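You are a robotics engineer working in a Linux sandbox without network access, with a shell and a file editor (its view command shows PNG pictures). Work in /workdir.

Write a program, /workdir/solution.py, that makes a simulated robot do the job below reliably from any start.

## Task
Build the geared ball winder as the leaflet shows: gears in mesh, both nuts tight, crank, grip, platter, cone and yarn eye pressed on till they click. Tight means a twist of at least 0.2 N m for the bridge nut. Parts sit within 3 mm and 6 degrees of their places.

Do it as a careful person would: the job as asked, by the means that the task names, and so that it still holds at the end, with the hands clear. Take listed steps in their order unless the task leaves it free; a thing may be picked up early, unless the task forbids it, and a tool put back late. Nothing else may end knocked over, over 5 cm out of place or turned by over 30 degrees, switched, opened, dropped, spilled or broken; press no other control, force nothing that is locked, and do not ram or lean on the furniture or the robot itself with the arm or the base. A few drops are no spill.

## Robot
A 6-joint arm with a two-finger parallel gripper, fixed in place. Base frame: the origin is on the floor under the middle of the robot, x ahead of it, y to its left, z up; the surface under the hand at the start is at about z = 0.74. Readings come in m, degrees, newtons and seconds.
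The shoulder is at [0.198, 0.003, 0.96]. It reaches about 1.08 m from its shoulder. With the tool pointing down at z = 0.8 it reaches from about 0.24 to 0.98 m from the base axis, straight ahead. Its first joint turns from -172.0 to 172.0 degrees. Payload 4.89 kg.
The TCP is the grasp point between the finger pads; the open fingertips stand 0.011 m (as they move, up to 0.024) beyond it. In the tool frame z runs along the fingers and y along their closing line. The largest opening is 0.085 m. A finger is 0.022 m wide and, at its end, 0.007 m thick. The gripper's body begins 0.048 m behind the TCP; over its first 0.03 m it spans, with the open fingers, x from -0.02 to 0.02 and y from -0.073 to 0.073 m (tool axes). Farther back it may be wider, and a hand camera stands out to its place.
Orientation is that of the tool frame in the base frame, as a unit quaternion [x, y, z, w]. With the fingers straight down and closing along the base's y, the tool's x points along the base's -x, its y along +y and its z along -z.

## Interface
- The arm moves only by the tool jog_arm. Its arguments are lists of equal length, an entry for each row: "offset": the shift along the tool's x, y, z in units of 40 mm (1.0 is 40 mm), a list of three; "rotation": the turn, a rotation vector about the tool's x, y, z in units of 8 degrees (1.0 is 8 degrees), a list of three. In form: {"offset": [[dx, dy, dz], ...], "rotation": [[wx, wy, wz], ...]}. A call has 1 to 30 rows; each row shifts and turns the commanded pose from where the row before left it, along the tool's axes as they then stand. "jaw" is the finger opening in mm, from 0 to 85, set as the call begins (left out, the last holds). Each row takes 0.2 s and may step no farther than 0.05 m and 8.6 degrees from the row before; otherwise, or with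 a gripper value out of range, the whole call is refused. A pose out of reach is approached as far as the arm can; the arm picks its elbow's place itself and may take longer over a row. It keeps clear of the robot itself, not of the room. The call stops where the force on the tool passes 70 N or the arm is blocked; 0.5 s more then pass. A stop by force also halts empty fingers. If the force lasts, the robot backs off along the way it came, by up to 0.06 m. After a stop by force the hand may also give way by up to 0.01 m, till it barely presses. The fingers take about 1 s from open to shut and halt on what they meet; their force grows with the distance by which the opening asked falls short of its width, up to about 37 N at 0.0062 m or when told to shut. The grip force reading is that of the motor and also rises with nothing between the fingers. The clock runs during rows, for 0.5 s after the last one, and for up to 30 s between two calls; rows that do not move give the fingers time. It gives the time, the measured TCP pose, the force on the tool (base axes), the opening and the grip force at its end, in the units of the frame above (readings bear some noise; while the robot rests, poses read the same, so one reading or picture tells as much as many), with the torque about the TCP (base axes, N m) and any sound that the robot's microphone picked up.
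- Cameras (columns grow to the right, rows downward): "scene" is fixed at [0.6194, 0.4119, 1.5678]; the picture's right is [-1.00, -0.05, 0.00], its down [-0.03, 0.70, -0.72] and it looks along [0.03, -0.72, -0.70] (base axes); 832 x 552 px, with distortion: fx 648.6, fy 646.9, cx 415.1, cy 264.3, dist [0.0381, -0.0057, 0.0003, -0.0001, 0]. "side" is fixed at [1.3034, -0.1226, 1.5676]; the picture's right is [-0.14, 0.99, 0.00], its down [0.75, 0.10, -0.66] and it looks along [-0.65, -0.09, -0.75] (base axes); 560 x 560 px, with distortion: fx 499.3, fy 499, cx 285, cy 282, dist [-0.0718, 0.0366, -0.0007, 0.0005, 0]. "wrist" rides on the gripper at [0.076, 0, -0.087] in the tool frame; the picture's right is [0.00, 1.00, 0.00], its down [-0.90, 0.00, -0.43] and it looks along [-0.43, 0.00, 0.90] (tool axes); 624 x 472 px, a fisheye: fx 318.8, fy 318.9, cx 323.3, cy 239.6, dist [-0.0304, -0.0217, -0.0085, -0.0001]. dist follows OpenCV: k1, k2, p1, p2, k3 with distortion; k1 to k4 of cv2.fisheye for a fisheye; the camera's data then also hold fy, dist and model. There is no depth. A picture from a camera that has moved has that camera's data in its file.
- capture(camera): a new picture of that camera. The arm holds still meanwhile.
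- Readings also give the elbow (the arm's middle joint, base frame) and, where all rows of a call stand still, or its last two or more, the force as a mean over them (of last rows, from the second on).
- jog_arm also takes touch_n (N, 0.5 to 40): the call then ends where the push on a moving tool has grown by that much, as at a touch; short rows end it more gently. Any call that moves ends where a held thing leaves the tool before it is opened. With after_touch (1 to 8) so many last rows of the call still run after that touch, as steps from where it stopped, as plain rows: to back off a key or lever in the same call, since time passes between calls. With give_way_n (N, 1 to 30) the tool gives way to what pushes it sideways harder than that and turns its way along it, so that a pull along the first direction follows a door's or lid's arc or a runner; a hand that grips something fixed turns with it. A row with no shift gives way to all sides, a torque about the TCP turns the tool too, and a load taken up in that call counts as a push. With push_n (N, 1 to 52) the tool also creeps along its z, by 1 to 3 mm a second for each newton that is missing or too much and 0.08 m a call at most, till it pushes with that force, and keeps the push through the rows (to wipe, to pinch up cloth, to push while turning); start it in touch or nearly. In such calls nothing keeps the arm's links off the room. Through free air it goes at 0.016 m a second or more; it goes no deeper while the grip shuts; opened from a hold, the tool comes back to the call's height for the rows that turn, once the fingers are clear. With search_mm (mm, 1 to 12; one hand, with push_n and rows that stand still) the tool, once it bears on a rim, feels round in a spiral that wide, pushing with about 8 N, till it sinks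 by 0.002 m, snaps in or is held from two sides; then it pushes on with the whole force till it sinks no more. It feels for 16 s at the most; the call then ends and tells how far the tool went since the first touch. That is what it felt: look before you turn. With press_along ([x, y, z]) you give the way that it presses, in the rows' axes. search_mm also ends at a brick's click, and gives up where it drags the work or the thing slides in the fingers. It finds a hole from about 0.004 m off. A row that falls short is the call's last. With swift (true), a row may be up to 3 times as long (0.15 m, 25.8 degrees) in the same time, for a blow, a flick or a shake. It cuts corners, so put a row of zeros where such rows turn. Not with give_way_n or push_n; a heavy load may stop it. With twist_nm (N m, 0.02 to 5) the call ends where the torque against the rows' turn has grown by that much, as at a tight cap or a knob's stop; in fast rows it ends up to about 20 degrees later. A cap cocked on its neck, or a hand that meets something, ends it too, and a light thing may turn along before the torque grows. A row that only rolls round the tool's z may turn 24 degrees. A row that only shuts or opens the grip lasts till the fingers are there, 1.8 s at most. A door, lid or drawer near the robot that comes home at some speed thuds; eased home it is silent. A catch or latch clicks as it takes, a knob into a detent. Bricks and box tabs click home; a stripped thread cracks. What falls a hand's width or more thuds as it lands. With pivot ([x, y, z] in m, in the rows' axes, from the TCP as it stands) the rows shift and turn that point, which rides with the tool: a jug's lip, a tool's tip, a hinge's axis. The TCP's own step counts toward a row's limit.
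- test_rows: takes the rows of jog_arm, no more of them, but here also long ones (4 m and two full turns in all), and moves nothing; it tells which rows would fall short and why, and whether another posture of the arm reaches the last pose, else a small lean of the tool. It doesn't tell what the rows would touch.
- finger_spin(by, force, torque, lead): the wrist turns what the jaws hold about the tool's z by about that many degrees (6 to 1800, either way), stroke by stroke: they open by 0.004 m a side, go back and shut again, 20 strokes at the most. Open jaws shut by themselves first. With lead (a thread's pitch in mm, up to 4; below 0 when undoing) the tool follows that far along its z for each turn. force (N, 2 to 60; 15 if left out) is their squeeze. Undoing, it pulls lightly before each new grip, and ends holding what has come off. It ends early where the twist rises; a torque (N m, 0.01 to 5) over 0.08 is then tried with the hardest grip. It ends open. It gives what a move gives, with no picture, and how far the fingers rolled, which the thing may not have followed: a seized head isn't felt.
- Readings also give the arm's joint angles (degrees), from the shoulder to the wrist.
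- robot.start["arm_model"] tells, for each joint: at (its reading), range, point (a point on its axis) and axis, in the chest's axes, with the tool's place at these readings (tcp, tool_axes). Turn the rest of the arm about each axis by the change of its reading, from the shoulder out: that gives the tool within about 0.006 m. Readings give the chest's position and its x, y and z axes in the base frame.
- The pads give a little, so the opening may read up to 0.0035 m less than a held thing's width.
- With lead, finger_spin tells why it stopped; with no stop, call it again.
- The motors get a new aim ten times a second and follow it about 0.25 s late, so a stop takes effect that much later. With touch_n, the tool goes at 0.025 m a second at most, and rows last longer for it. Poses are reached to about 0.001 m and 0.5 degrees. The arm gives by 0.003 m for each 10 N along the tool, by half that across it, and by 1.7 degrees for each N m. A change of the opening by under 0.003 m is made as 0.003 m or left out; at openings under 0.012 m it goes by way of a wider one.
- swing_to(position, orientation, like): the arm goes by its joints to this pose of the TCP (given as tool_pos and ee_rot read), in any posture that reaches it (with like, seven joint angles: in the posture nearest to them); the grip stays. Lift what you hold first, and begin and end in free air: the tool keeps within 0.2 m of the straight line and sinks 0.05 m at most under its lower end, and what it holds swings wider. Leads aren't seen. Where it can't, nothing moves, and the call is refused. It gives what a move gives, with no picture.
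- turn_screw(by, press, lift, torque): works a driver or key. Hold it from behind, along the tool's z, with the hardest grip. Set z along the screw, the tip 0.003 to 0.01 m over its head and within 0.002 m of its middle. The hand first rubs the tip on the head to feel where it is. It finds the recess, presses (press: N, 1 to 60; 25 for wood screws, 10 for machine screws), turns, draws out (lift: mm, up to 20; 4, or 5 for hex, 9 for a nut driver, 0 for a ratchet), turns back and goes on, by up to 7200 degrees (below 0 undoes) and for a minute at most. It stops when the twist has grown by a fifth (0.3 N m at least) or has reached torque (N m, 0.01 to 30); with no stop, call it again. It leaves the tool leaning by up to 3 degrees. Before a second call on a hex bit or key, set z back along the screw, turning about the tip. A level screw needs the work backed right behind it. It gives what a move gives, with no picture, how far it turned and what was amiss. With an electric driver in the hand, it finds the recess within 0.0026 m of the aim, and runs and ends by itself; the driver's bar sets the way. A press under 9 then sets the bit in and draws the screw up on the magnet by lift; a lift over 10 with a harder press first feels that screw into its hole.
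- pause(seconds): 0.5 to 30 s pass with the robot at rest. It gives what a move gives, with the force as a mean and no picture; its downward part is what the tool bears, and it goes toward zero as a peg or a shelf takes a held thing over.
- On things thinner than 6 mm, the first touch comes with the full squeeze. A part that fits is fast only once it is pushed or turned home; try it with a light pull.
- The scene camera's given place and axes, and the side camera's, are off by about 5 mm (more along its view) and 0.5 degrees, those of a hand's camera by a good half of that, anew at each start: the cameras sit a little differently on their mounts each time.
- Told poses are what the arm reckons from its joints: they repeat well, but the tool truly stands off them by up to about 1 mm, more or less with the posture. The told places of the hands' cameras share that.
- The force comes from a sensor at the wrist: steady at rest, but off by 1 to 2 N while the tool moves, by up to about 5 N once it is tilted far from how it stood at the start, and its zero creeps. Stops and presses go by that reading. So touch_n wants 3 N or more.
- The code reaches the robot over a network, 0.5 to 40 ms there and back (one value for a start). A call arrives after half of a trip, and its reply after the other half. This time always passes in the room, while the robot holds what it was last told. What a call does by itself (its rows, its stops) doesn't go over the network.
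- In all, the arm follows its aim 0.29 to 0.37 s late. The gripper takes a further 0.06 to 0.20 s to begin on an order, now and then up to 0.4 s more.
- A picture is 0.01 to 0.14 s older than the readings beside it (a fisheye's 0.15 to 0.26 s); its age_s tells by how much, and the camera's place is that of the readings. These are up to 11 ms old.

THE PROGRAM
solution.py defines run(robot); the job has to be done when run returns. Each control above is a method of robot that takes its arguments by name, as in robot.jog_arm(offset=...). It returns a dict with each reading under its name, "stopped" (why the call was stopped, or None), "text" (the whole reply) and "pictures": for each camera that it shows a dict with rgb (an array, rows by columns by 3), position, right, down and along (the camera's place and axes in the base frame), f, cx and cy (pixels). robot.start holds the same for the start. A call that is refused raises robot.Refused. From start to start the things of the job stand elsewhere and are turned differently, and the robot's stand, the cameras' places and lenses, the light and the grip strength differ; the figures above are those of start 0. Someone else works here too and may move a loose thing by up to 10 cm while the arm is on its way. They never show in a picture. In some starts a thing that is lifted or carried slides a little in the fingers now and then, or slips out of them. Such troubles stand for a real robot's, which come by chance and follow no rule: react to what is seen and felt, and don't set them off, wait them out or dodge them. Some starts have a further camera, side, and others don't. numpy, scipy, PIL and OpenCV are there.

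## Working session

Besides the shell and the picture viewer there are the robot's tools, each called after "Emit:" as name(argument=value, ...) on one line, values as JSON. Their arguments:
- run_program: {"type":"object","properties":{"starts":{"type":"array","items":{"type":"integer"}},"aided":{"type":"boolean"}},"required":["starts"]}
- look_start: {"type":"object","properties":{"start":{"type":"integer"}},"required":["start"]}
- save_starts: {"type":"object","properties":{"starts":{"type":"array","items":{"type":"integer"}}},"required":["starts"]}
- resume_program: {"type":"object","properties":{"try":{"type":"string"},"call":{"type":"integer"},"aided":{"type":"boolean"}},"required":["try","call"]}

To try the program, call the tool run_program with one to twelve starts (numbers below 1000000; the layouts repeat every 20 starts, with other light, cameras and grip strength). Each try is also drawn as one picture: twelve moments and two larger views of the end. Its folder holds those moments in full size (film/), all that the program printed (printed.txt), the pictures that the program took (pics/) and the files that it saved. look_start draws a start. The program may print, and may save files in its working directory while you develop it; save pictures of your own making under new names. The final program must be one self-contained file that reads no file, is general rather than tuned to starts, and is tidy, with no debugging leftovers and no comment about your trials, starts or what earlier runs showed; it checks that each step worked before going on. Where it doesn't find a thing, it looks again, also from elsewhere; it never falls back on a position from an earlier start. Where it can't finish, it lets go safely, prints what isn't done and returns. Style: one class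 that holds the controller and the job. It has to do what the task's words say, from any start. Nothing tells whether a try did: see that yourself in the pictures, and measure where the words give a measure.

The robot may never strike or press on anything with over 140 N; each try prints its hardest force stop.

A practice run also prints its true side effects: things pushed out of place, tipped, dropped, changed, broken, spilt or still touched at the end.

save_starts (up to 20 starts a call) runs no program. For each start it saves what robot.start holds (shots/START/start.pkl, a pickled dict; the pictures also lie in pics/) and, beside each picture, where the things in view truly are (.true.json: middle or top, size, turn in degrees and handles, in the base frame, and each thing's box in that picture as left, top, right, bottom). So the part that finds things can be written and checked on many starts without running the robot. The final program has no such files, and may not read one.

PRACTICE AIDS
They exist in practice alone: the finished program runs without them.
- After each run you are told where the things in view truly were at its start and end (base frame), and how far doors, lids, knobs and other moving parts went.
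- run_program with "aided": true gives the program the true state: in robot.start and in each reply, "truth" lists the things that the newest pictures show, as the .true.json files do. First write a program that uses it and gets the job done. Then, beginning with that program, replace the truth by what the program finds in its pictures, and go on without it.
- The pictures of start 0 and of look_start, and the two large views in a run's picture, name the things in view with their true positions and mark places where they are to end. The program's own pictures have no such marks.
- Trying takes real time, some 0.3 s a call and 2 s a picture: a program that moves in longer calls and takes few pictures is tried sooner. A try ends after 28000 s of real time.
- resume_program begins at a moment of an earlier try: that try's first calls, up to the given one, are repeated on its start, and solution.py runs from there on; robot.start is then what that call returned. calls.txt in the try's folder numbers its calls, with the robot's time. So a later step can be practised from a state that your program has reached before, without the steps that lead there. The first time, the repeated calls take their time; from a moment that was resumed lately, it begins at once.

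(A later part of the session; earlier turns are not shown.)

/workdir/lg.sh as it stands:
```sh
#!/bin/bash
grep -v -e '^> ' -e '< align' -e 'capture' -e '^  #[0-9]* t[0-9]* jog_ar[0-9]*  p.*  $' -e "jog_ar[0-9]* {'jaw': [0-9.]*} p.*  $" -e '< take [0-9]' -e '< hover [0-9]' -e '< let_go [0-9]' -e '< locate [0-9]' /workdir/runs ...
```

```bash
cd /workdir; ls runs; ls runs/016_start1 | head -30; ls start0/pics; cat dev.py | head -60
```

```text
002_start1
003_start0
004_start15
005_start15
006_start0
006_start10
006_start3
006_start8
007_start0
007_start10
007_start11
007_start17
007_start18
007_start19
007_start3
007_start5
007_start7
007_start8
008_start3
009_start0
009_start10
009_start14
009_start17
009_start19
009_start25
009_start29
009_start36
009_start47
009_start51
009_start58
009_start8
010_start1
011_start1
012_start1
013_start1
014_start1
015_start1
016_start1
calls.txt
ck_368.pkl
ck_394.pkl
film
film.png
log.txt
pics
printed.txt
solution.py
000_scene.json
000_scene.png
000_side.json
000_side.png
000_wrist.json
000_wrist.png
import sys,pickle,json,time
sys.path.insert(0,'/workdir')
exec(open('/workdir/core.py').read())
from scipy.spatial import cKDTree
np.set_printoptions(precision=2,suppress=True,linewidth=170)
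def crop(view,Xc,half,N=400,draw=(),gain=1.4):
    Xc=np.asarray(Xc,float); F=frame(view.pose[:3,3],Xc-view.pose[:3,3],view.pose[:3,0]); D=length(Xc-view.pose[:3,3])
    g=np.linspace(-half,half,N); gx,gy=np.meshgrid(g,g)
    m=project(view,carried(F,np.dstack([gx,gy,gx*0+D]))).astype(np.float32)
    im=cv2.remap(view.rgb[:,:,::-1].copy(),m,None,cv2.INTER_CUBIC)
    im=(255*(im.clip(0,255)/255.)**(1/gain)).astype(np.uint8)
    for body,pose in draw:
        pts,_,con=visible_edges(body,carried(inverse(pose),view.pose[:3,3]),1500)
        q=carried(inverse(F)@pose,pts); q=(q[:,:2]/q[:,2:]*D+half)/(2*half)*(N-1)
        for (x,y),c in zip(q,con): cv2.circle(im,(int(x*16),int(y*16)),14,(255,0,255) if c else (255,255,0),-1,cv2.LINE_AA,4)
    return im
def grid(ims,n):
    ims=list(ims)
    while len(ims)%n: ims.append(ims[0]*0)
    return np.vstack([np.hstack(ims[i:i+n]) for i in range(0,len(ims),n)])
def shape_fit(make,par,free,views,pose,spread,cam=False,its=(5,4,3,2,2,2)):
    """dev: fits pose, shape numbers and (cam) the camera's mount"""
    par=dict(par); mount=np.eye(4); raw=[v.pose.copy() for v in views]
    for reach in its:
        body=make(**par); moved=[]
        for k in free:
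            b=make(**{**par,k:par[k]+0.1}); moved.append((b,cKDTree(np.c_[b.points,3*abs(b.tangents)])))
        own=cKDTree(body.points); rows=[]
        for v,r in zip(views,raw):
            v.pose=r@mount; m=match_edges(v,body,pose,reach,900)
            if not m: continue
            f=lambda s: inverse(nudged(v.pose,s[6:]))@shift(*pose[:3,3]+s[:3])@turn(s[3:6])@shift(*-pose[:3,3])@pose
            e,J=edge_rows(v,m,f,12); tg=body.tangents[own.query(m.points)[1]]
            for b,t in moved:
                d=b.points[t.query(np.c_[m.points,3*abs(tg)])[1]]-m.points; d-=tg*np.sum(d*tg,1,keepdims=True); d[np.linalg.norm(d,axis=1)>0.25]=0
                J=np.c_[J,np.sum((project(v,carried(pose,m.points+d))-project(v,carried(pose,m.points)))*m.across,1)/0.1]
            rows.append((e,J,m.weight))
        s=robust_step(rows,reach/4,np.zeros(12+len(free)),np.r_[np.add(spread,1e-4),[3,3,3,.5,.5,.5] if cam else [1e-4]*6,[.5]*len(free)])
        pose=shift(*pose[:3,3]+s[:3])@turn(s[3:6])@shift(*-pose[:3,3])@pose; mount=nudged(mount,s[6:12])
        for k,d in zip(free,s[12:]): par[k]=round(float(par[k]+d),2)
    for v,r in zip(views,raw): v.pose=r@mount
    return pose,par,mount
def unpack(d):
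    return Record(rgb=d['rgb'].astype(np.float32),pose=d['pose'],told=d['told'],focal=d['focal'],centre=d['centre'],dist=d['dist'],fisheye=d['fisheye'],covers=[(hand_solid(85,False),d['tool'])],hand=hand_solid(85,False))
NAMES={'gear bridge':'bridge','bridge spacer':'spacer','bridge nut':'nut','guide pillar':'pillar','winder crank':'crank','crank grip':'grip','cone platter':'platter','winding cone':'cone','yarn eye':'eye'}
import glob
def dataset():
    out={}
    for f in sorted(glob.glob('/workdir/runs/00[89]_start*/survey.pkl')):
        n=int(f.split('start')[1].split('/')[0]); d=pickle.load(open(f,'rb'))
        tr=d.get('truth') or json.load(open(f'/workdir/shots/{n%20}/pics/000_scene.true.json'))['things']
        out[n]=Record(base=d['base'],cal=[unpack(v) for v in d['cal']],survey=[unpack(v) for v in d['survey']],
            truth=[Record(name=NAMES.get(t['name'],t['name']),centre=np.array(t['centre'])*1000,yaw=t.get('yaw'),tilt=t.get('tilt')) for t in tr if 'centre' in t])
    return out
def best_view(views,X):
    return min(views,key=lambda v:angle_between(X-v.pose[:3,3],carried(v.pose,(0,-30,250))-v.pose[:3,3]))
```

View /workdir/runs/016_start1/film.png

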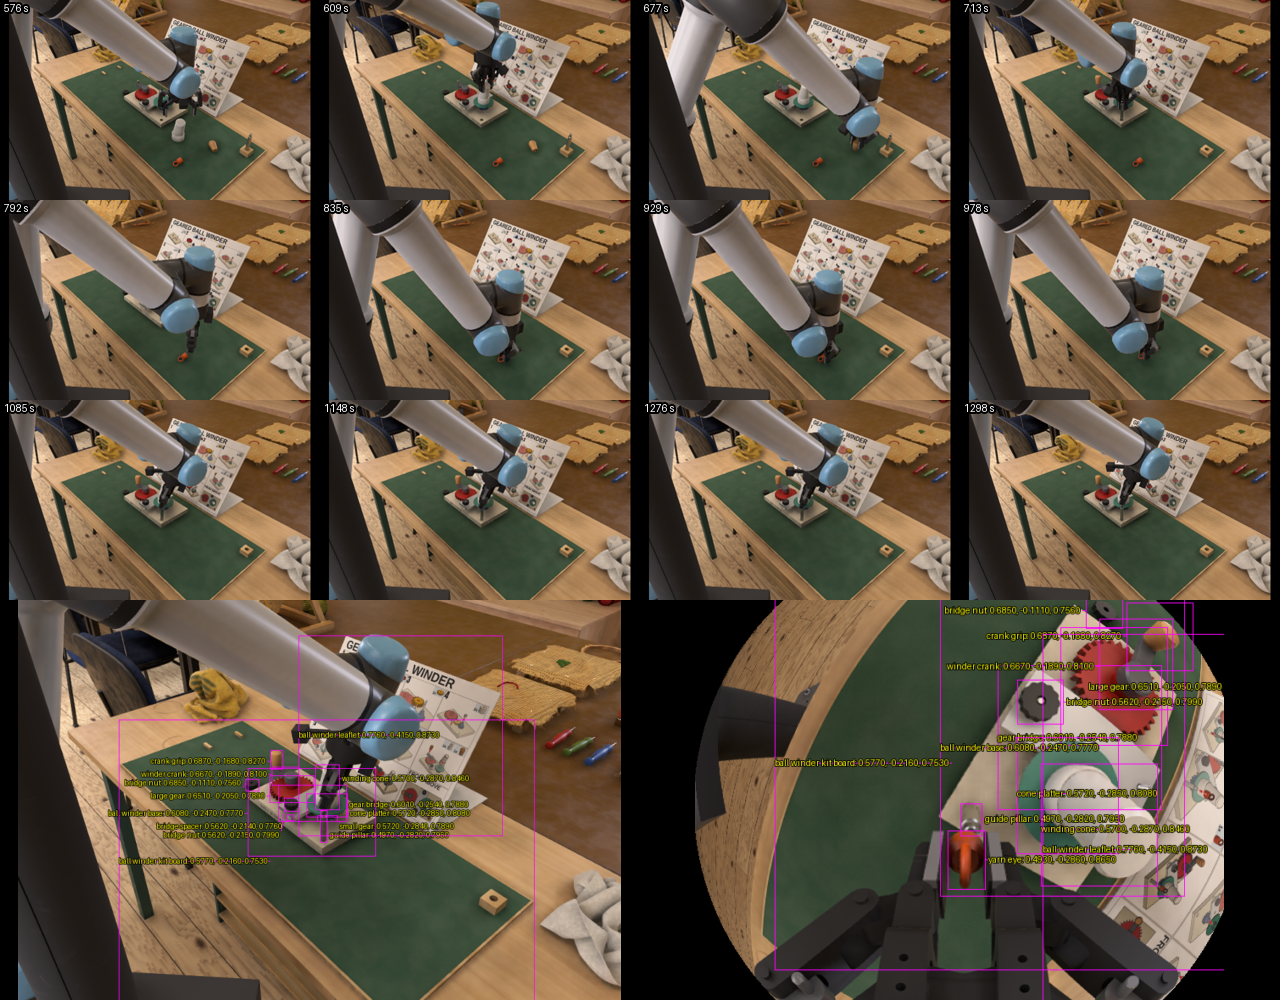

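View /workdir/start0/pics/000_scene.png

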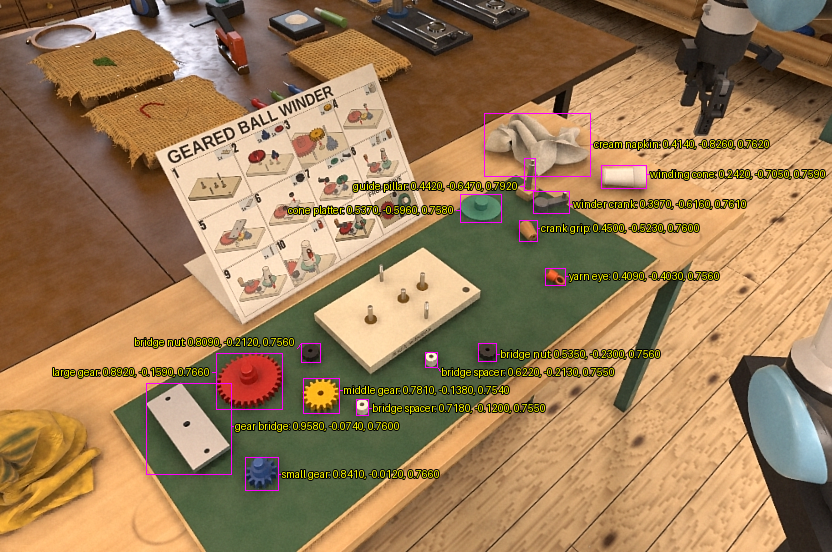

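```bash
cd /workdir; ./lg.sh 016_start1 170 | grep -n -e checkpoint -e righting -e freeing | head -40; cat runs/016_start1/printed.txt | head -30; python3 -c "
import json
for t in json.load(open('shots/1/pics/000_scene.true.json'))['things']: print({k:v for k,v in t.items() if k!='box'})"
```

```text
3:< righting 1s 42 leans 45 36 [320.   0. -21.] tilt0.0 yaw-105.2
22:== checkpoint 368 grip
37:== checkpoint 394 pillar
40:< righting 1s None
41:< freeing 0s [ 283.17 -104.08   -8.14] tilt107.6 yaw-11.7
49:< righting 1s None
50:< freeing 0s [ 283.06 -104.15   -7.96] tilt108.5 yaw-10.7
58:< righting 1s None
59:< freeing 0s [ 282.99 -104.06   -8.1 ] tilt107.8 yaw-10.8
67:< righting 1s None
68:< freeing 0s [ 283.19 -104.15   -8.  ] tilt108.3 yaw-11.5
76:< righting 1s None
77:< freeing 0s [ 283.25 -104.11   -8.11] tilt107.7 yaw-11.7
86:< righting 1s None
87:< freeing 0s [ 283.39 -104.23   -7.94] tilt108.7 yaw-12.9
95:< righting 1s None
96:< freeing 0s [ 283.42 -104.17   -8.06] tilt107.9 yaw-12.3
104:< righting 1s None
105:< freeing 0s [ 283.58 -104.22   -8.02] tilt108.2 yaw-12.8
113:< righting 1s None
114:< freeing 0s [ 283.56 -104.25   -7.96] tilt108.5 yaw-13.0
122:< righting 0s 34 leans 30 64 [ 281.16 -116.05  -18.82] tilt14.0 yaw-15.3
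NO CLICK pillar
t_part
    raise RuntimeError(f"the {part.name} is not fitted")
RuntimeError: the eye is not fitted

{'name': 'large gear', 'centre': [0.826, -0.131, 0.766], 'size': [0.095, 0.094, 0.036], 'yaw': -35.0, 'tilt': 0, 'foot_top_z': [0.748, 0.784]}
{'name': 'middle gear', 'centre': [0.628, -0.008, 0.754], 'size': [0.053, 0.053, 0.012], 'yaw': 129.0, 'tilt': 0, 'foot_top_z': [0.748, 0.76]}
{'name': 'small gear', 'centre': [0.729, 0.011, 0.766], 'size': [0.041, 0.041, 0.036], 'yaw': 175.0, 'tilt': 0, 'foot_top_z': [0.748, 0.784]}
{'name': 'gear bridge', 'centre': [0.887, -0.003, 0.76], 'size': [0.054, 0.138, 0.008], 'yaw': -135.0, 'tilt': 0, 'foot_top_z': [0.756, 0.764]}
{'name': 'bridge spacer', 'centre': [0.514, -0.194, 0.755], 'size': [0.018, 0.018, 0.015], 'yaw': -100.0, 'tilt': 0, 'foot_top_z': [0.748, 0.763]}
{'name': 'bridge spacer', 'centre': [0.583, -0.041, 0.755], 'size': [0.018, 0.018, 0.015], 'yaw': 71.0, 'tilt': 0, 'foot_top_z': [0.748, 0.763]}
{'name': 'guide pillar', 'centre': [0.371, -0.576, 0.792], 'size': [0.012, 0.012, 0.085], 'yaw': -135.0, 'tilt': 0, 'foot_top_z': [0.75, 0.835]}
{'name': 'bridge nut', 'centre': [0.52, -0.128, 0.756], 'size': [0.027, 0.027, 0.016], 'yaw': 169.0, 'tilt': 0, 'foot_top_z': [0.748, 0.764]}
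{'name': 'bridge nut', 'centre': [0.685, -0.111, 0.756], 'size': [0.027, 0.027, 0.016], 'yaw': -56.0, 'tilt': 0, 'foot_top_z': [0.748, 0.764]}
{'name': 'winder crank', 'centre': [0.375, -0.316, 0.761], 'size': [0.077, 0.03, 0.026], 'yaw': -67.0, 'tilt': 0, 'foot_top_z': [0.748, 0.774]}
{'name': 'crank grip', 'centre': [0.383, -0.467, 0.76], 'size': [0.026, 0.026, 0.038], 'yaw': -91.0, 'tilt': 83, 'foot_top_z': [0.741, 0.779]}
{'name': 'cone platter', 'centre': [0.499, -0.442, 0.758], 'size': [0.08, 0.08, 0.021], 'yaw': -135.0, 'tilt': 0, 'foot_top_z': [0.748, 0.769]}
{'name': 'winding cone', 'centre': [0.292, -0.486, 0.769], 'size': [0.052, 0.046, 0.087], 'yaw': -30.0, 'tilt': 92, 'foot_top_z': [0.739, 0.799]}
{'name': 'yarn eye', 'centre': [0.305, -0.346, 0.756], 'size': [0.019, 0.018, 0.034], 'yaw': -146.0, 'tilt': 109, 'foot_top_z': [0.742, 0.77]}
{'name': 'cream napkin', 'centre': [0.343, -0.755, 0.762], 'corners': [[0.453, -0.739, 0.741], [0.341, -0.649, 0.743], [0.236, -0.816, 0.753], [0.346, -0.859, 0.746]], 'top_z': 0.809, 'own_corners': [[0.451, -0.764, 0.741], [0.337, -0.822, 0.741], [0.273, -0.848, 0.741], [0.36, -0.696, 0.785]], 'lies_open': 0.24}
```

```bash
cd /workdir; grep -n -B4 -A4 finger runs/011_start1/log.txt | cut -c1-330 | head -50; echo; grep -n finger runs/012_start1/log.txt | cut -c1-300; ./lg.sh 016_start1 230 | sed -n 10,38p
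```

```text
31-ee_rot: [0.122, 0.993, 0.003, -0.007]
32-contact_force: [2.5, 0.5, 4.7]
33-mean force: [2.35, 0.38, 3.9]
34-torque: [0.06, 0.02, 0.01]
35:finger_gap: 0.0273
36:finger_force: 35.8
37-joint angles: [-37.4, 22.2, 0.0, 114.2, 135.5, 90.0, -23.4]
38-elbow: [0.192, -0.0921, 1.3541]
39-joints allow a turn about the tool's z of: [190.0, -150.0]
40-chest position: [0.0001, -0.0001, 0.9599]
41-chest axes: [[1.0, 0.0, 0.0], [0.0, 1.0, -0.0001], [0.0, 0.0001, 1.0]]
42-over 5.210850771287369
43:  #188 t308 finger0 {'by': 720, 'force': 20, 'torque': 0.35, 'lead': 1.0} p[  9.1 -56.1  57.2] F[-0.  -0.6 -0. ] g41.2  {'fingers rolled': 720.0, 'strokes': 6} clock: 308.1
44-tool_pos: [0.5613, -0.2147, 0.826]
45-ee_rot: [0.123, 0.992, 0.005, -0.014]
46-contact_force: [0.1, -0.6, -0.1]
47-mean force: [-0.04, -0.58, -0.04]
48-torque: [0.09, 0.01, -0.01]
49:finger_gap: 0.0412
50:finger_force: 0.1
51-joint angles: [-37.3, 22.6, 0.0, 113.4, 134.4, 90.3, -23.1]
52-elbow: [0.1942, -0.093, 1.3522]
53-chest position: [0.0001, -0.0001, 0.9599]
54-chest axes: [[1.0, 0.0, 0.0], [0.0, 1.0, 0.0], [0.0, 0.0, 1.0]]
55:fingers rolled: 720.0
56-strokes: 6
57-over 4.802487861201826
58-  #189 t309 jog_ar1  p[  9.1 -56.1  57.2] F[-0.  -0.6 -0. ] g41.2   clock: 308.9
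59-tool_pos: [0.5613, -0.2147, 0.826]
60-ee_rot: [0.123, 0.992, 0.005, -0.014]
61-contact_force: [-0.1, -0.6, -0.1]
62-mean force: [-0.04, -0.6, -0.05]
63-torque: [0.09, -0.01, -0.01]
64:finger_gap: 0.0412
65:finger_force: 0.1
66-joint angles: [-37.3, 22.6, 0.0, 113.4, 134.4, 90.3, -23.1]
67-elbow: [0.1942, -0.093, 1.3522]
68-joints allow a turn about the tool's z of: [190.0, -150.0]
69-chest position: [0.0001, -0.0001, 0.9599]
70-chest axes: [[1.0, 0.0, 0.0], [0.0, 1.0, 0.0], [0.0, 0.0, 1.0]]
71-  #190 capture
72-TRUE-belief [0.2 1.3 3.6] tilt0 yaw-59 z[0.795, 0.811]
73:  #191 t362 finger0 {'by': 720, 'force': 20, 'torque': 0.35, 'lead': 1.0} p[  8.9 -56.3  55.3] F[ 0.3 -1.1  0. ] g41.2  {'fingers rolled': 720.0, 'strokes': 6} clock: 361.5
74-tool_pos: [0.5613, -0.2144, 0.8241]
75-ee_rot: [0.125, 0.992, 0.001, -0.014]
76-contact_force: [0.2, -1.2, 0.0]
77-mean force: [0.29, -1.09, 0.05]
78-torque: [0.17, 0.01, 0.0]
79:finger_gap: 0.0412
80:finger_force: 0.0

1:  #197 t432 finger0 {'by': 720, 'force': 20, 'torque': 0.35, 'lead': 1.0} p[  8.6 -55.5  54. ] F[ 0.2 -0.7  0.2] g41.6 the twist at the wrist rose to the torque asked for {'fingers rolled': 36.0, 'strokes': 2} 10s
3:fingers rolled: 36.0
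7:  #198 t444 finger0 {'by': 720, 'force': 20, 'torque': 0.35, 'lead': 1.0} p[  9.  -55.3  53.9] F[ 0.2 -1.   0. ] g38.4 the twist at the wrist rose to the torque asked for {'fingers rolled': 1.0, 'strokes': 2} 8s
9:fingers rolled: 1.0
< confirm 0s True 0.95 [321.19   0.48 -21.35] tilt0.0 yaw135.1 TRUE-belief [1.4 0.4 0.4] tilt0 yaw93 z[0.748, 0.786]
< top_grasp 0s 42
    support in take 0.95
  #352 t674 jog_ar10 {'touch_n': 7} p[321.3   0.3  20.2] F[-0.4 -0.9 -0.1] g42.4   
< check_hand 0s in_hand [-0.23 -0.57 41.63] axis[ 0.   -0.01 -1.  ] x135.0 agree 0.72 TRUE-belief [0.9 0.  0.5] tilt0 yaw93 z[0.768, 0.806]
< check_hand 0s in_hand [ 0.03 -0.6  41.71] axis[ 0.01 -0.01 -1.  ] x135.1 agree 0.59 TRUE-belief [1.  0.3 0.2] tilt0 yaw123 z[0.829, 0.867]
  #361 t687 jog_ar10 {'touch_n': 6} p[-113.     0.1   81.1] F[-0.3  0.8  5. ] g25.6   
< insert 1s over 0.1 [-111.9     0.57   39.41] tilt0.5 yaw164.9
  #362 t689 jog_ar7 {'push_n': 12, 'press_along': [-0.0, 0.02, 1.0]} p[-113.5    0.7   80.8] F[-1.4  0.3 11.2] g25.6   
  #363 t691 jog_ar7 {'push_n': 19, 'press_along': [-0.0, 0.02, 1.0]} p[-113.6    0.4   79.6] F[-1.8  1.6 17.3] g25.6  {'heard': 'snap'} 
< click 4s True over -1.3
< seated 1s True [-111.83    0.66   38.39] tilt0.4 yaw165.2 TRUE-belief [0.2 0.9 0.8] tilt0 yaw123 z[0.808, 0.846]
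== checkpoint 368 grip
< top_grasp 0s 28
    support in take 0.57
  #373 t706 jog_ar10 {'touch_n': 7} p[399.8  65.4  50.9] F[ 0.2 -1.   0.3] g27.5   
< check_hand 0s in_hand [ 0.46 -1.07 70.32] axis[ 0.    0.01 -1.  ] x-104.6 agree 0.31 TRUE-belief [-0.1  1.   0.4] tilt0 yaw0 z[0.779, 0.865]
< check_hand 0s in_hand [ 0.77 -1.3  70.37] axis[ 0.    0.02 -1.  ] x-104.6 agree 0.49 TRUE-belief [ 0.4 -0.   0.9] tilt1 yaw29 z[0.773, 0.859]
< check_hand 0s in_hand [ 1.05 -1.1  70.4 ] axis[ 0.    0.02 -1.  ] x-104.5 agree 0.48 TRUE-belief [ 0.6 -0.1  1. ] tilt1 yaw29 z[0.774, 0.859]
  #385 t720 jog_ar9 {'touch_n': 6} p[102.6 -52.   54.3] F[-0.4 -0.9 -0.4] g11.5   
< insert 1s over -2.1 [103.18 -53.05 -16.08] tilt0.4 yaw29.8
  #386 t722 jog_ar7 {'push_n': 12, 'press_along': [-0.0, -0.02, 1.0]} p[102.6 -51.7  53.8] F[-1.9  1.2 11. ] g11.5   
  #387 t724 jog_ar7 {'push_n': 19, 'press_along': [-0.0, -0.01, 1.0]} p[102.6 -51.8  53.6] F[-2.9  2.3 17.8] g11.5   
  #388 t726 jog_ar7 {'push_n': 25, 'press_along': [-0.0, -0.01, 1.0]} p[102.2 -51.6  53.5] F[-3.3  1.6 23.8] g11.5   
  #389 t728 jog_ar7 {'push_n': 31, 'press_along': [-0.0, -0.01, 1.0]} p[102.2 -50.7  51.1] F[-2.1  2.  27.9] g11.5   
< click 7s False over -5.1
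< seated 1s True [102.43 -51.18 -19.31] tilt0.6 yaw29.9 TRUE-belief [-1.1  2.3  2.9] tilt0 yaw29 z[0.753, 0.838]
== checkpoint 394 pillar
< spot 1s 0.81 [ 286.17 -129.31   -7.69] tilt107.2 yaw-11.7
```

```bash
cd /workdir; ./lg.sh 010_start1 200 | sed -n 1,200p | grep -v -e 'spot' -e top_grasp | head -70
```

```text
  #1 t5 jog_ar10  p[ -7.6  21.6 195.3] F[ 0.5 -0.8  0.6] g85.3  {"joints allow a turn about the tool's z of": [180.0, -160.0]} 
  #2 t6 jog_ar1  p[ -7.4  21.5 195.7] F[ 0.5 -0.7  0.7] g85.3  {"joints allow a turn about the tool's z of": [180.0, -160.0]} 
  #4 t13 jog_ar17  p[ -0.   -0.4 113.9] F[ 0.7 -0.3  0.3] g85.3  {"joints allow a turn about the tool's z of": [100.0, -240.0]} 
  #5 t14 jog_ar1  p[ -0.1  -0.4 113.8] F[ 0.6 -0.3  0.2] g85.3  {"joints allow a turn about the tool's z of": [100.0, -240.0]} 
  #7 t18 jog_ar20  p[ 15.  -36.1 106.9] F[-0.6  1.   0. ] g85.3  {"joints allow a turn about the tool's z of": [190.0, -150.0]} 
  #8 t19 jog_ar1  p[ 14.9 -36.1 106.8] F[-0.7  1.   0.1] g85.3  {"joints allow a turn about the tool's z of": [190.0, -150.0]} 
  #10 t23 jog_ar18  p[  0.7   0.3 113.6] F[-0.6 -0.5  0.2] g85.3  {"joints allow a turn about the tool's z of": [270.0, -70.0]} 
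  #11 t24 jog_ar1  p[  0.7   0.5 113.2] F[-0.6 -0.2 -0.1] g85.3  {"joints allow a turn about the tool's z of": [270.0, -70.0]} 
  #13 t27 jog_ar10  p[-13.4 -25.1 109.7] F[ 0.4  0.  -0.8] g85.3  {"joints allow a turn about the tool's z of": [310.0, -30.0]} 
  #14 t28 jog_ar1  p[-13.3 -25.  109.7] F[ 0.6 -0.  -0.7] g85.3  {"joints allow a turn about the tool's z of": [310.0, -30.0]} 
  #16 t34 jog_ar27  p[-21.7  51.7  98.9] F[ 0.7 -0.7  0.1] g85.3  {"joints allow a turn about the tool's z of": [180.0, -160.0]} 
  #17 t35 jog_ar1  p[-21.8  51.6  99. ] F[ 0.5 -0.7  0.2] g85.3  {"joints allow a turn about the tool's z of": [180.0, -160.0]} 
  #19 t39 jog_ar7 {'jaw': 20.0} p[-19.   52.1 101.2] F[ 0.6 -0.7  0.3] g19.9  {"joints allow a turn about the tool's z of": [180.0, -160.0]} 
  #20 t41 jog_ar6  p[-85.4 -40.1  37.1] F[0.1 0.1 0.3] g19.9  {"joints allow a turn about the tool's z of": [150.0, -190.0]} 
  #21 t44 jog_ar18 {'touch_n': 4} p[-85.5 -39.6  24. ] F[-0.1  0.   0.6] g19.9 stopped in row 12: the force on the tool changed by as much as was asked; the commanded pose now lies on the row's line, 
  #22 t45 jog_ar1 {'jaw': 85} p[-84.9 -39.9  36.1] F[ 0.1  0.  -0.1] g82.3  {"joints allow a turn about the tool's z of": [150.0, -190.0]} 
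< calibrate 23s [ 607.5  -247.98  768.77] -134.88 [ 1.2  -0.92  2.09 -0.2   0.23 -0.18]
  #23 t47 jog_ar4 {'jaw': 85} p[-130.2 -111.9  129.5] F[ 0.5 -0.3  0.1] g85.3  {"joints allow a turn about the tool's z of": [150.0, -190.0]} 
  #24 t48 jog_ar1  p[-130.1 -111.8  128.7] F[ 0.3 -0.6  0.2] g85.3  {"joints allow a turn about the tool's z of": [150.0, -190.0]} 
  #26 t50 jog_ar5 {'jaw': 85} p[-330.4 -112.4  128.3] F[ 0.  -0.9 -0.1] g85.3  {"joints allow a turn about the tool's z of": [130.0, -210.0]} 
  #27 t51 jog_ar1  p[-330.  -112.2  128.5] F[ 0.  -0.8  0. ] g85.3  {"joints allow a turn about the tool's z of": [130.0, -210.0]} 
  #29 t52 jog_ar5 {'jaw': 85} p[-339.9   68.5  127.8] F[-0.1  0.1 -0.1] g85.3  {"joints allow a turn about the tool's z of": [140.0, -200.0]} 
  #30 t53 jog_ar1  p[-340.    68.4  128.1] F[-0.1  0.1  0.1] g85.3  {"joints allow a turn about the tool's z of": [140.0, -200.0]} 
  #32 t55 jog_ar6 {'jaw': 85} p[-129.6   57.7  128.2] F[ 0.  -0.5  0.6] g85.3  {"joints allow a turn about the tool's z of": [150.0, -190.0]} 
  #33 t56 jog_ar1  p[-129.3   58.2  128.3] F[-0.2 -0.2  0.4] g85.3  {"joints allow a turn about the tool's z of": [150.0, -190.0]} 
  #35 t58 jog_ar8 {'jaw': 85} p[ 110.3 -111.7  128.5] F[ 0.1 -0.2 -0.1] g85.3  {"joints allow a turn about the tool's z of": [170.0, -170.0]} 
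  #36 t59 jog_ar1  p[ 110.3 -111.7  128.6] F[ 0.1 -0.4 -0.1] g85.3  {"joints allow a turn about the tool's z of": [170.0, -170.0]} 
  #38 t61 jog_ar5 {'jaw': 85} p[150.7  58.2 128.3] F[-0.4 -0.3  0.3] g85.3  {"joints allow a turn about the tool's z of": [180.0, -160.0]} 
  #39 t62 jog_ar1  p[150.5  58.  128.2] F[-0.1 -0.   0.2] g85.3  {"joints allow a turn about the tool's z of": [180.0, -160.0]} 
  #41 t63 jog_ar5 {'jaw': 85} p[330.8  68.4 128.7] F[ 0.1 -0.5  0.5] g85.3  {"joints allow a turn about the tool's z of": [190.0, -150.0]} 
  #42 t64 jog_ar1  p[330.2  68.4 128.7] F[ 0.  -0.1  0.5] g85.3  {"joints allow a turn about the tool's z of": [190.0, -150.0]} 
  #44 t66 jog_ar4 {'jaw': 85} p[359.9 207.8 128. ] F[-0.3  0.1  0.6] g85.3  {"joints allow a turn about the tool's z of": [190.0, -150.0]} 
  #45 t67 jog_ar1  p[360.1 207.7 128. ] F[-0.5 -0.   0.5] g85.3  {"joints allow a turn about the tool's z of": [190.0, -150.0]} 
  #47 t68 jog_ar4 {'jaw': 85} p[500.9 188.6 129.1] F[-0.2 -0.4  0.3] g85.3  {"joints allow a turn about the tool's z of": [200.0, -140.0]} 
  #48 t69 jog_ar1  p[500.3 188.8 129. ] F[ 0.2 -0.4  0.1] g85.3  {"joints allow a turn about the tool's z of": [200.0, -140.0]} 
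  #50 t70 jog_ar4 {'jaw': 85} p[500.2  37.8 129.2] F[ 0.1 -0.6 -0.2] g85.3  {"joints allow a turn about the tool's z of": [210.0, -140.0]} 
  #51 t71 jog_ar1  p[500.   38.  129.2] F[-0.  -0.5 -0. ] g85.3  {"joints allow a turn about the tool's z of": [210.0, -140.0]} 
  #53 t73 jog_ar4 {'jaw': 85} p[ 490.2 -112.1  129.8] F[-0.5 -0.7  0.2] g85.3  {"joints allow a turn about the tool's z of": [210.0, -130.0]} 
  #54 t74 jog_ar1  p[ 490.1 -111.6  129.5] F[-0.1 -0.5  0.3] g85.3  {"joints allow a turn about the tool's z of": [210.0, -130.0]} 
  #56 t75 jog_ar5 {'jaw': 85} p[ 320.  -112.   128.8] F[ 0.3 -0.7  0. ] g85.3  {"joints allow a turn about the tool's z of": [200.0, -140.0]} 
  #57 t76 jog_ar1  p[ 320.3 -112.   129.1] F[ 0.  -0.6  0.1] g85.3  {"joints allow a turn about the tool's z of": [200.0, -140.0]} 
< survey 28s 
   large gear [-235.79   72.34  -21.37] tilt0.0 yaw135.8 TRUE-belief [0.9 1.  0.6] tilt0 yaw100 z[0.748, 0.784]
   small gear [-268.03  -96.58  -21.75] tilt0.0 yaw160.1 TRUE-belief [0.8 0.9 1. ] tilt0 yaw-50 z[0.748, 0.784]
   middle gear [-183.08 -154.75  -21.67] tilt0.0 yaw151.0 TRUE-belief [0.9 1.1 0.9] tilt0 yaw-96 z[0.748, 0.76]
   platter [215.34  59.69 -21.24] tilt0.0 yaw134.7 TRUE-belief [ 1.2  0.7 -0. ] tilt0 yaw0 z[0.748, 0.769]
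   bridge [-369.64   25.47  -12.53] tilt0.0 yaw-179.9 TRUE-belief [ 0.6  1.1 -0.2] tilt0 yaw0 z[0.756, 0.764]
   cone [350.95 -69.51   1.44] tilt91.9 yaw105.6 TRUE-belief [0.6 0.6 1. ] tilt92 yaw105 z[0.739, 0.799]
   crank [221.86 -95.42 -21.4 ] tilt0.0 yaw-111.6 TRUE-belief [0.7 1.  0.6] tilt0 yaw68 z[0.748, 0.774]
   eye [ 286.58 -129.5    -8.2 ] tilt106.4 yaw-11.3 TRUE-belief [0.6 0.1 0.2] tilt109 yaw-11 z[0.742, 0.77]
   grip [330.86 -14.   -12.  ] tilt81.0 yaw147.2 TRUE-belief [0.7 0.8 0.2] tilt83 yaw44 z[0.741, 0.779]
   nut [ -22.03 -146.34  -21.79] tilt0.0 yaw154.4 TRUE-belief [0.6 1.1 1. ] tilt0 yaw-56 z[0.748, 0.764]
   nut [-150.61  -41.74  -22.69] tilt0.0 yaw140.5 TRUE-belief [0.8 0.8 1.9] tilt0 yaw79 z[0.748, 0.764]
   spacer [  29.   -104.19  -21.99] tilt0.0 yaw133.9 TRUE-belief [0.8 1.  0.7] tilt0 yaw35 z[0.748, 0.763]
   spacer [-127.98 -163.81  -22.39] tilt0.0 yaw135.7 TRUE-belief [1.2 0.7 1.1] tilt0 yaw-154 z[0.748, 0.763]
   pillar [400.24  64.54 -19.2 ] tilt0.0 yaw-0.0 TRUE-belief [ 0.2  1.1 -0.1] tilt0 yaw0 z[0.75, 0.835]
== checkpoint 58 survey
  #59 t91 jog_ar15 {'jaw': 42} p[-235.3   72.8   53.3] F[ 0.1 -0.4  0. ] g42.4  {"joints allow a turn about the tool's z of": [180.0, -170.0]} 
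  #60 t93 jog_ar1  p[-235.9   72.2   53.2] F[ 0.  -0.2 -0.1] g42.4  {"joints allow a turn about the tool's z of": [180.0, -170.0]} 
  #62 t94 jog_ar1  p[-235.8   72.3   53.2] F[-0.1  0.  -0.2] g42.4  {"joints allow a turn about the tool's z of": [180.0, -170.0]} 
  #63 t97 jog_ar10 {'touch_n': 7} p[-236.1   72.1   15.3] F[ 0.  -0.5  0.3] g42.4  {"joints allow a turn about the tool's z of": [180.0, -170.0]} 
  #64 t99 jog_ar7 {'jaw': 0} p[-236.1   72.1   15.5] F[-0.1 -0.4  0.5] g25.6  {"joints allow a turn about the tool's z of": [180.0, -170.0]} 
  #65 t100 jog_ar3  p[-235.9   72.    43. ] F[-0.1 -0.4 -0.8] g25.6  {"joints allow a turn about the tool's z of": [180.0, -170.0]} 
  #66 t101 jog_ar1  p[-236.    71.9   43.5] F[-0.3 -0.4 -0.9] g25.6  {"joints allow a turn about the tool's z of": [180.0, -170.0]} 
< check_hand 0s in_hand [ 0.16 -0.82 36.74] axis[-0. -0. -1.] x164.9 agree 0.58 TRUE-belief [1.3 0.3 0.4] tilt0 yaw100 z[0.776, 0.812]
  #68 t103 jog_ar6  p[-60.7  -0.3  72.8] F[ 0.1 -0.3 -1. ] g25.6  {"joints allow a turn about the tool's z of": [180.0, -160.0]} 
  #69 t104 jog_ar1  p[-60.5  -0.6  72.4] F[ 0.2 -0.3 -1.2] g25.6  {"joints allow a turn about the tool's z of": [180.0, -160.0]} 
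< check_hand 0s in_hand [-0.56 -1.02 36.9 ] axis[ 0.01 -0.   -1.  ] x164.9 agree 0.56 TRUE-belief [1.1 0.8 0.7] tilt0 yaw96 z[0.805, 0.841]
  #71 t105 jog_ar1  p[-60.4  -0.4  73.3] F[ 0.  -0.2 -1. ] g25.6  {"joints allow a turn about the tool's z of": [180.0, -160.0]} 
  #72 t108 jog_ar13 {'touch_n': 8} p[-60.5  -0.7  38.3] F[-0.2  0.1  0.7] g25.6 stopped in row 13: the force on the tool changed by as much as was asked; the commanded pose now lies on the row's line,
```

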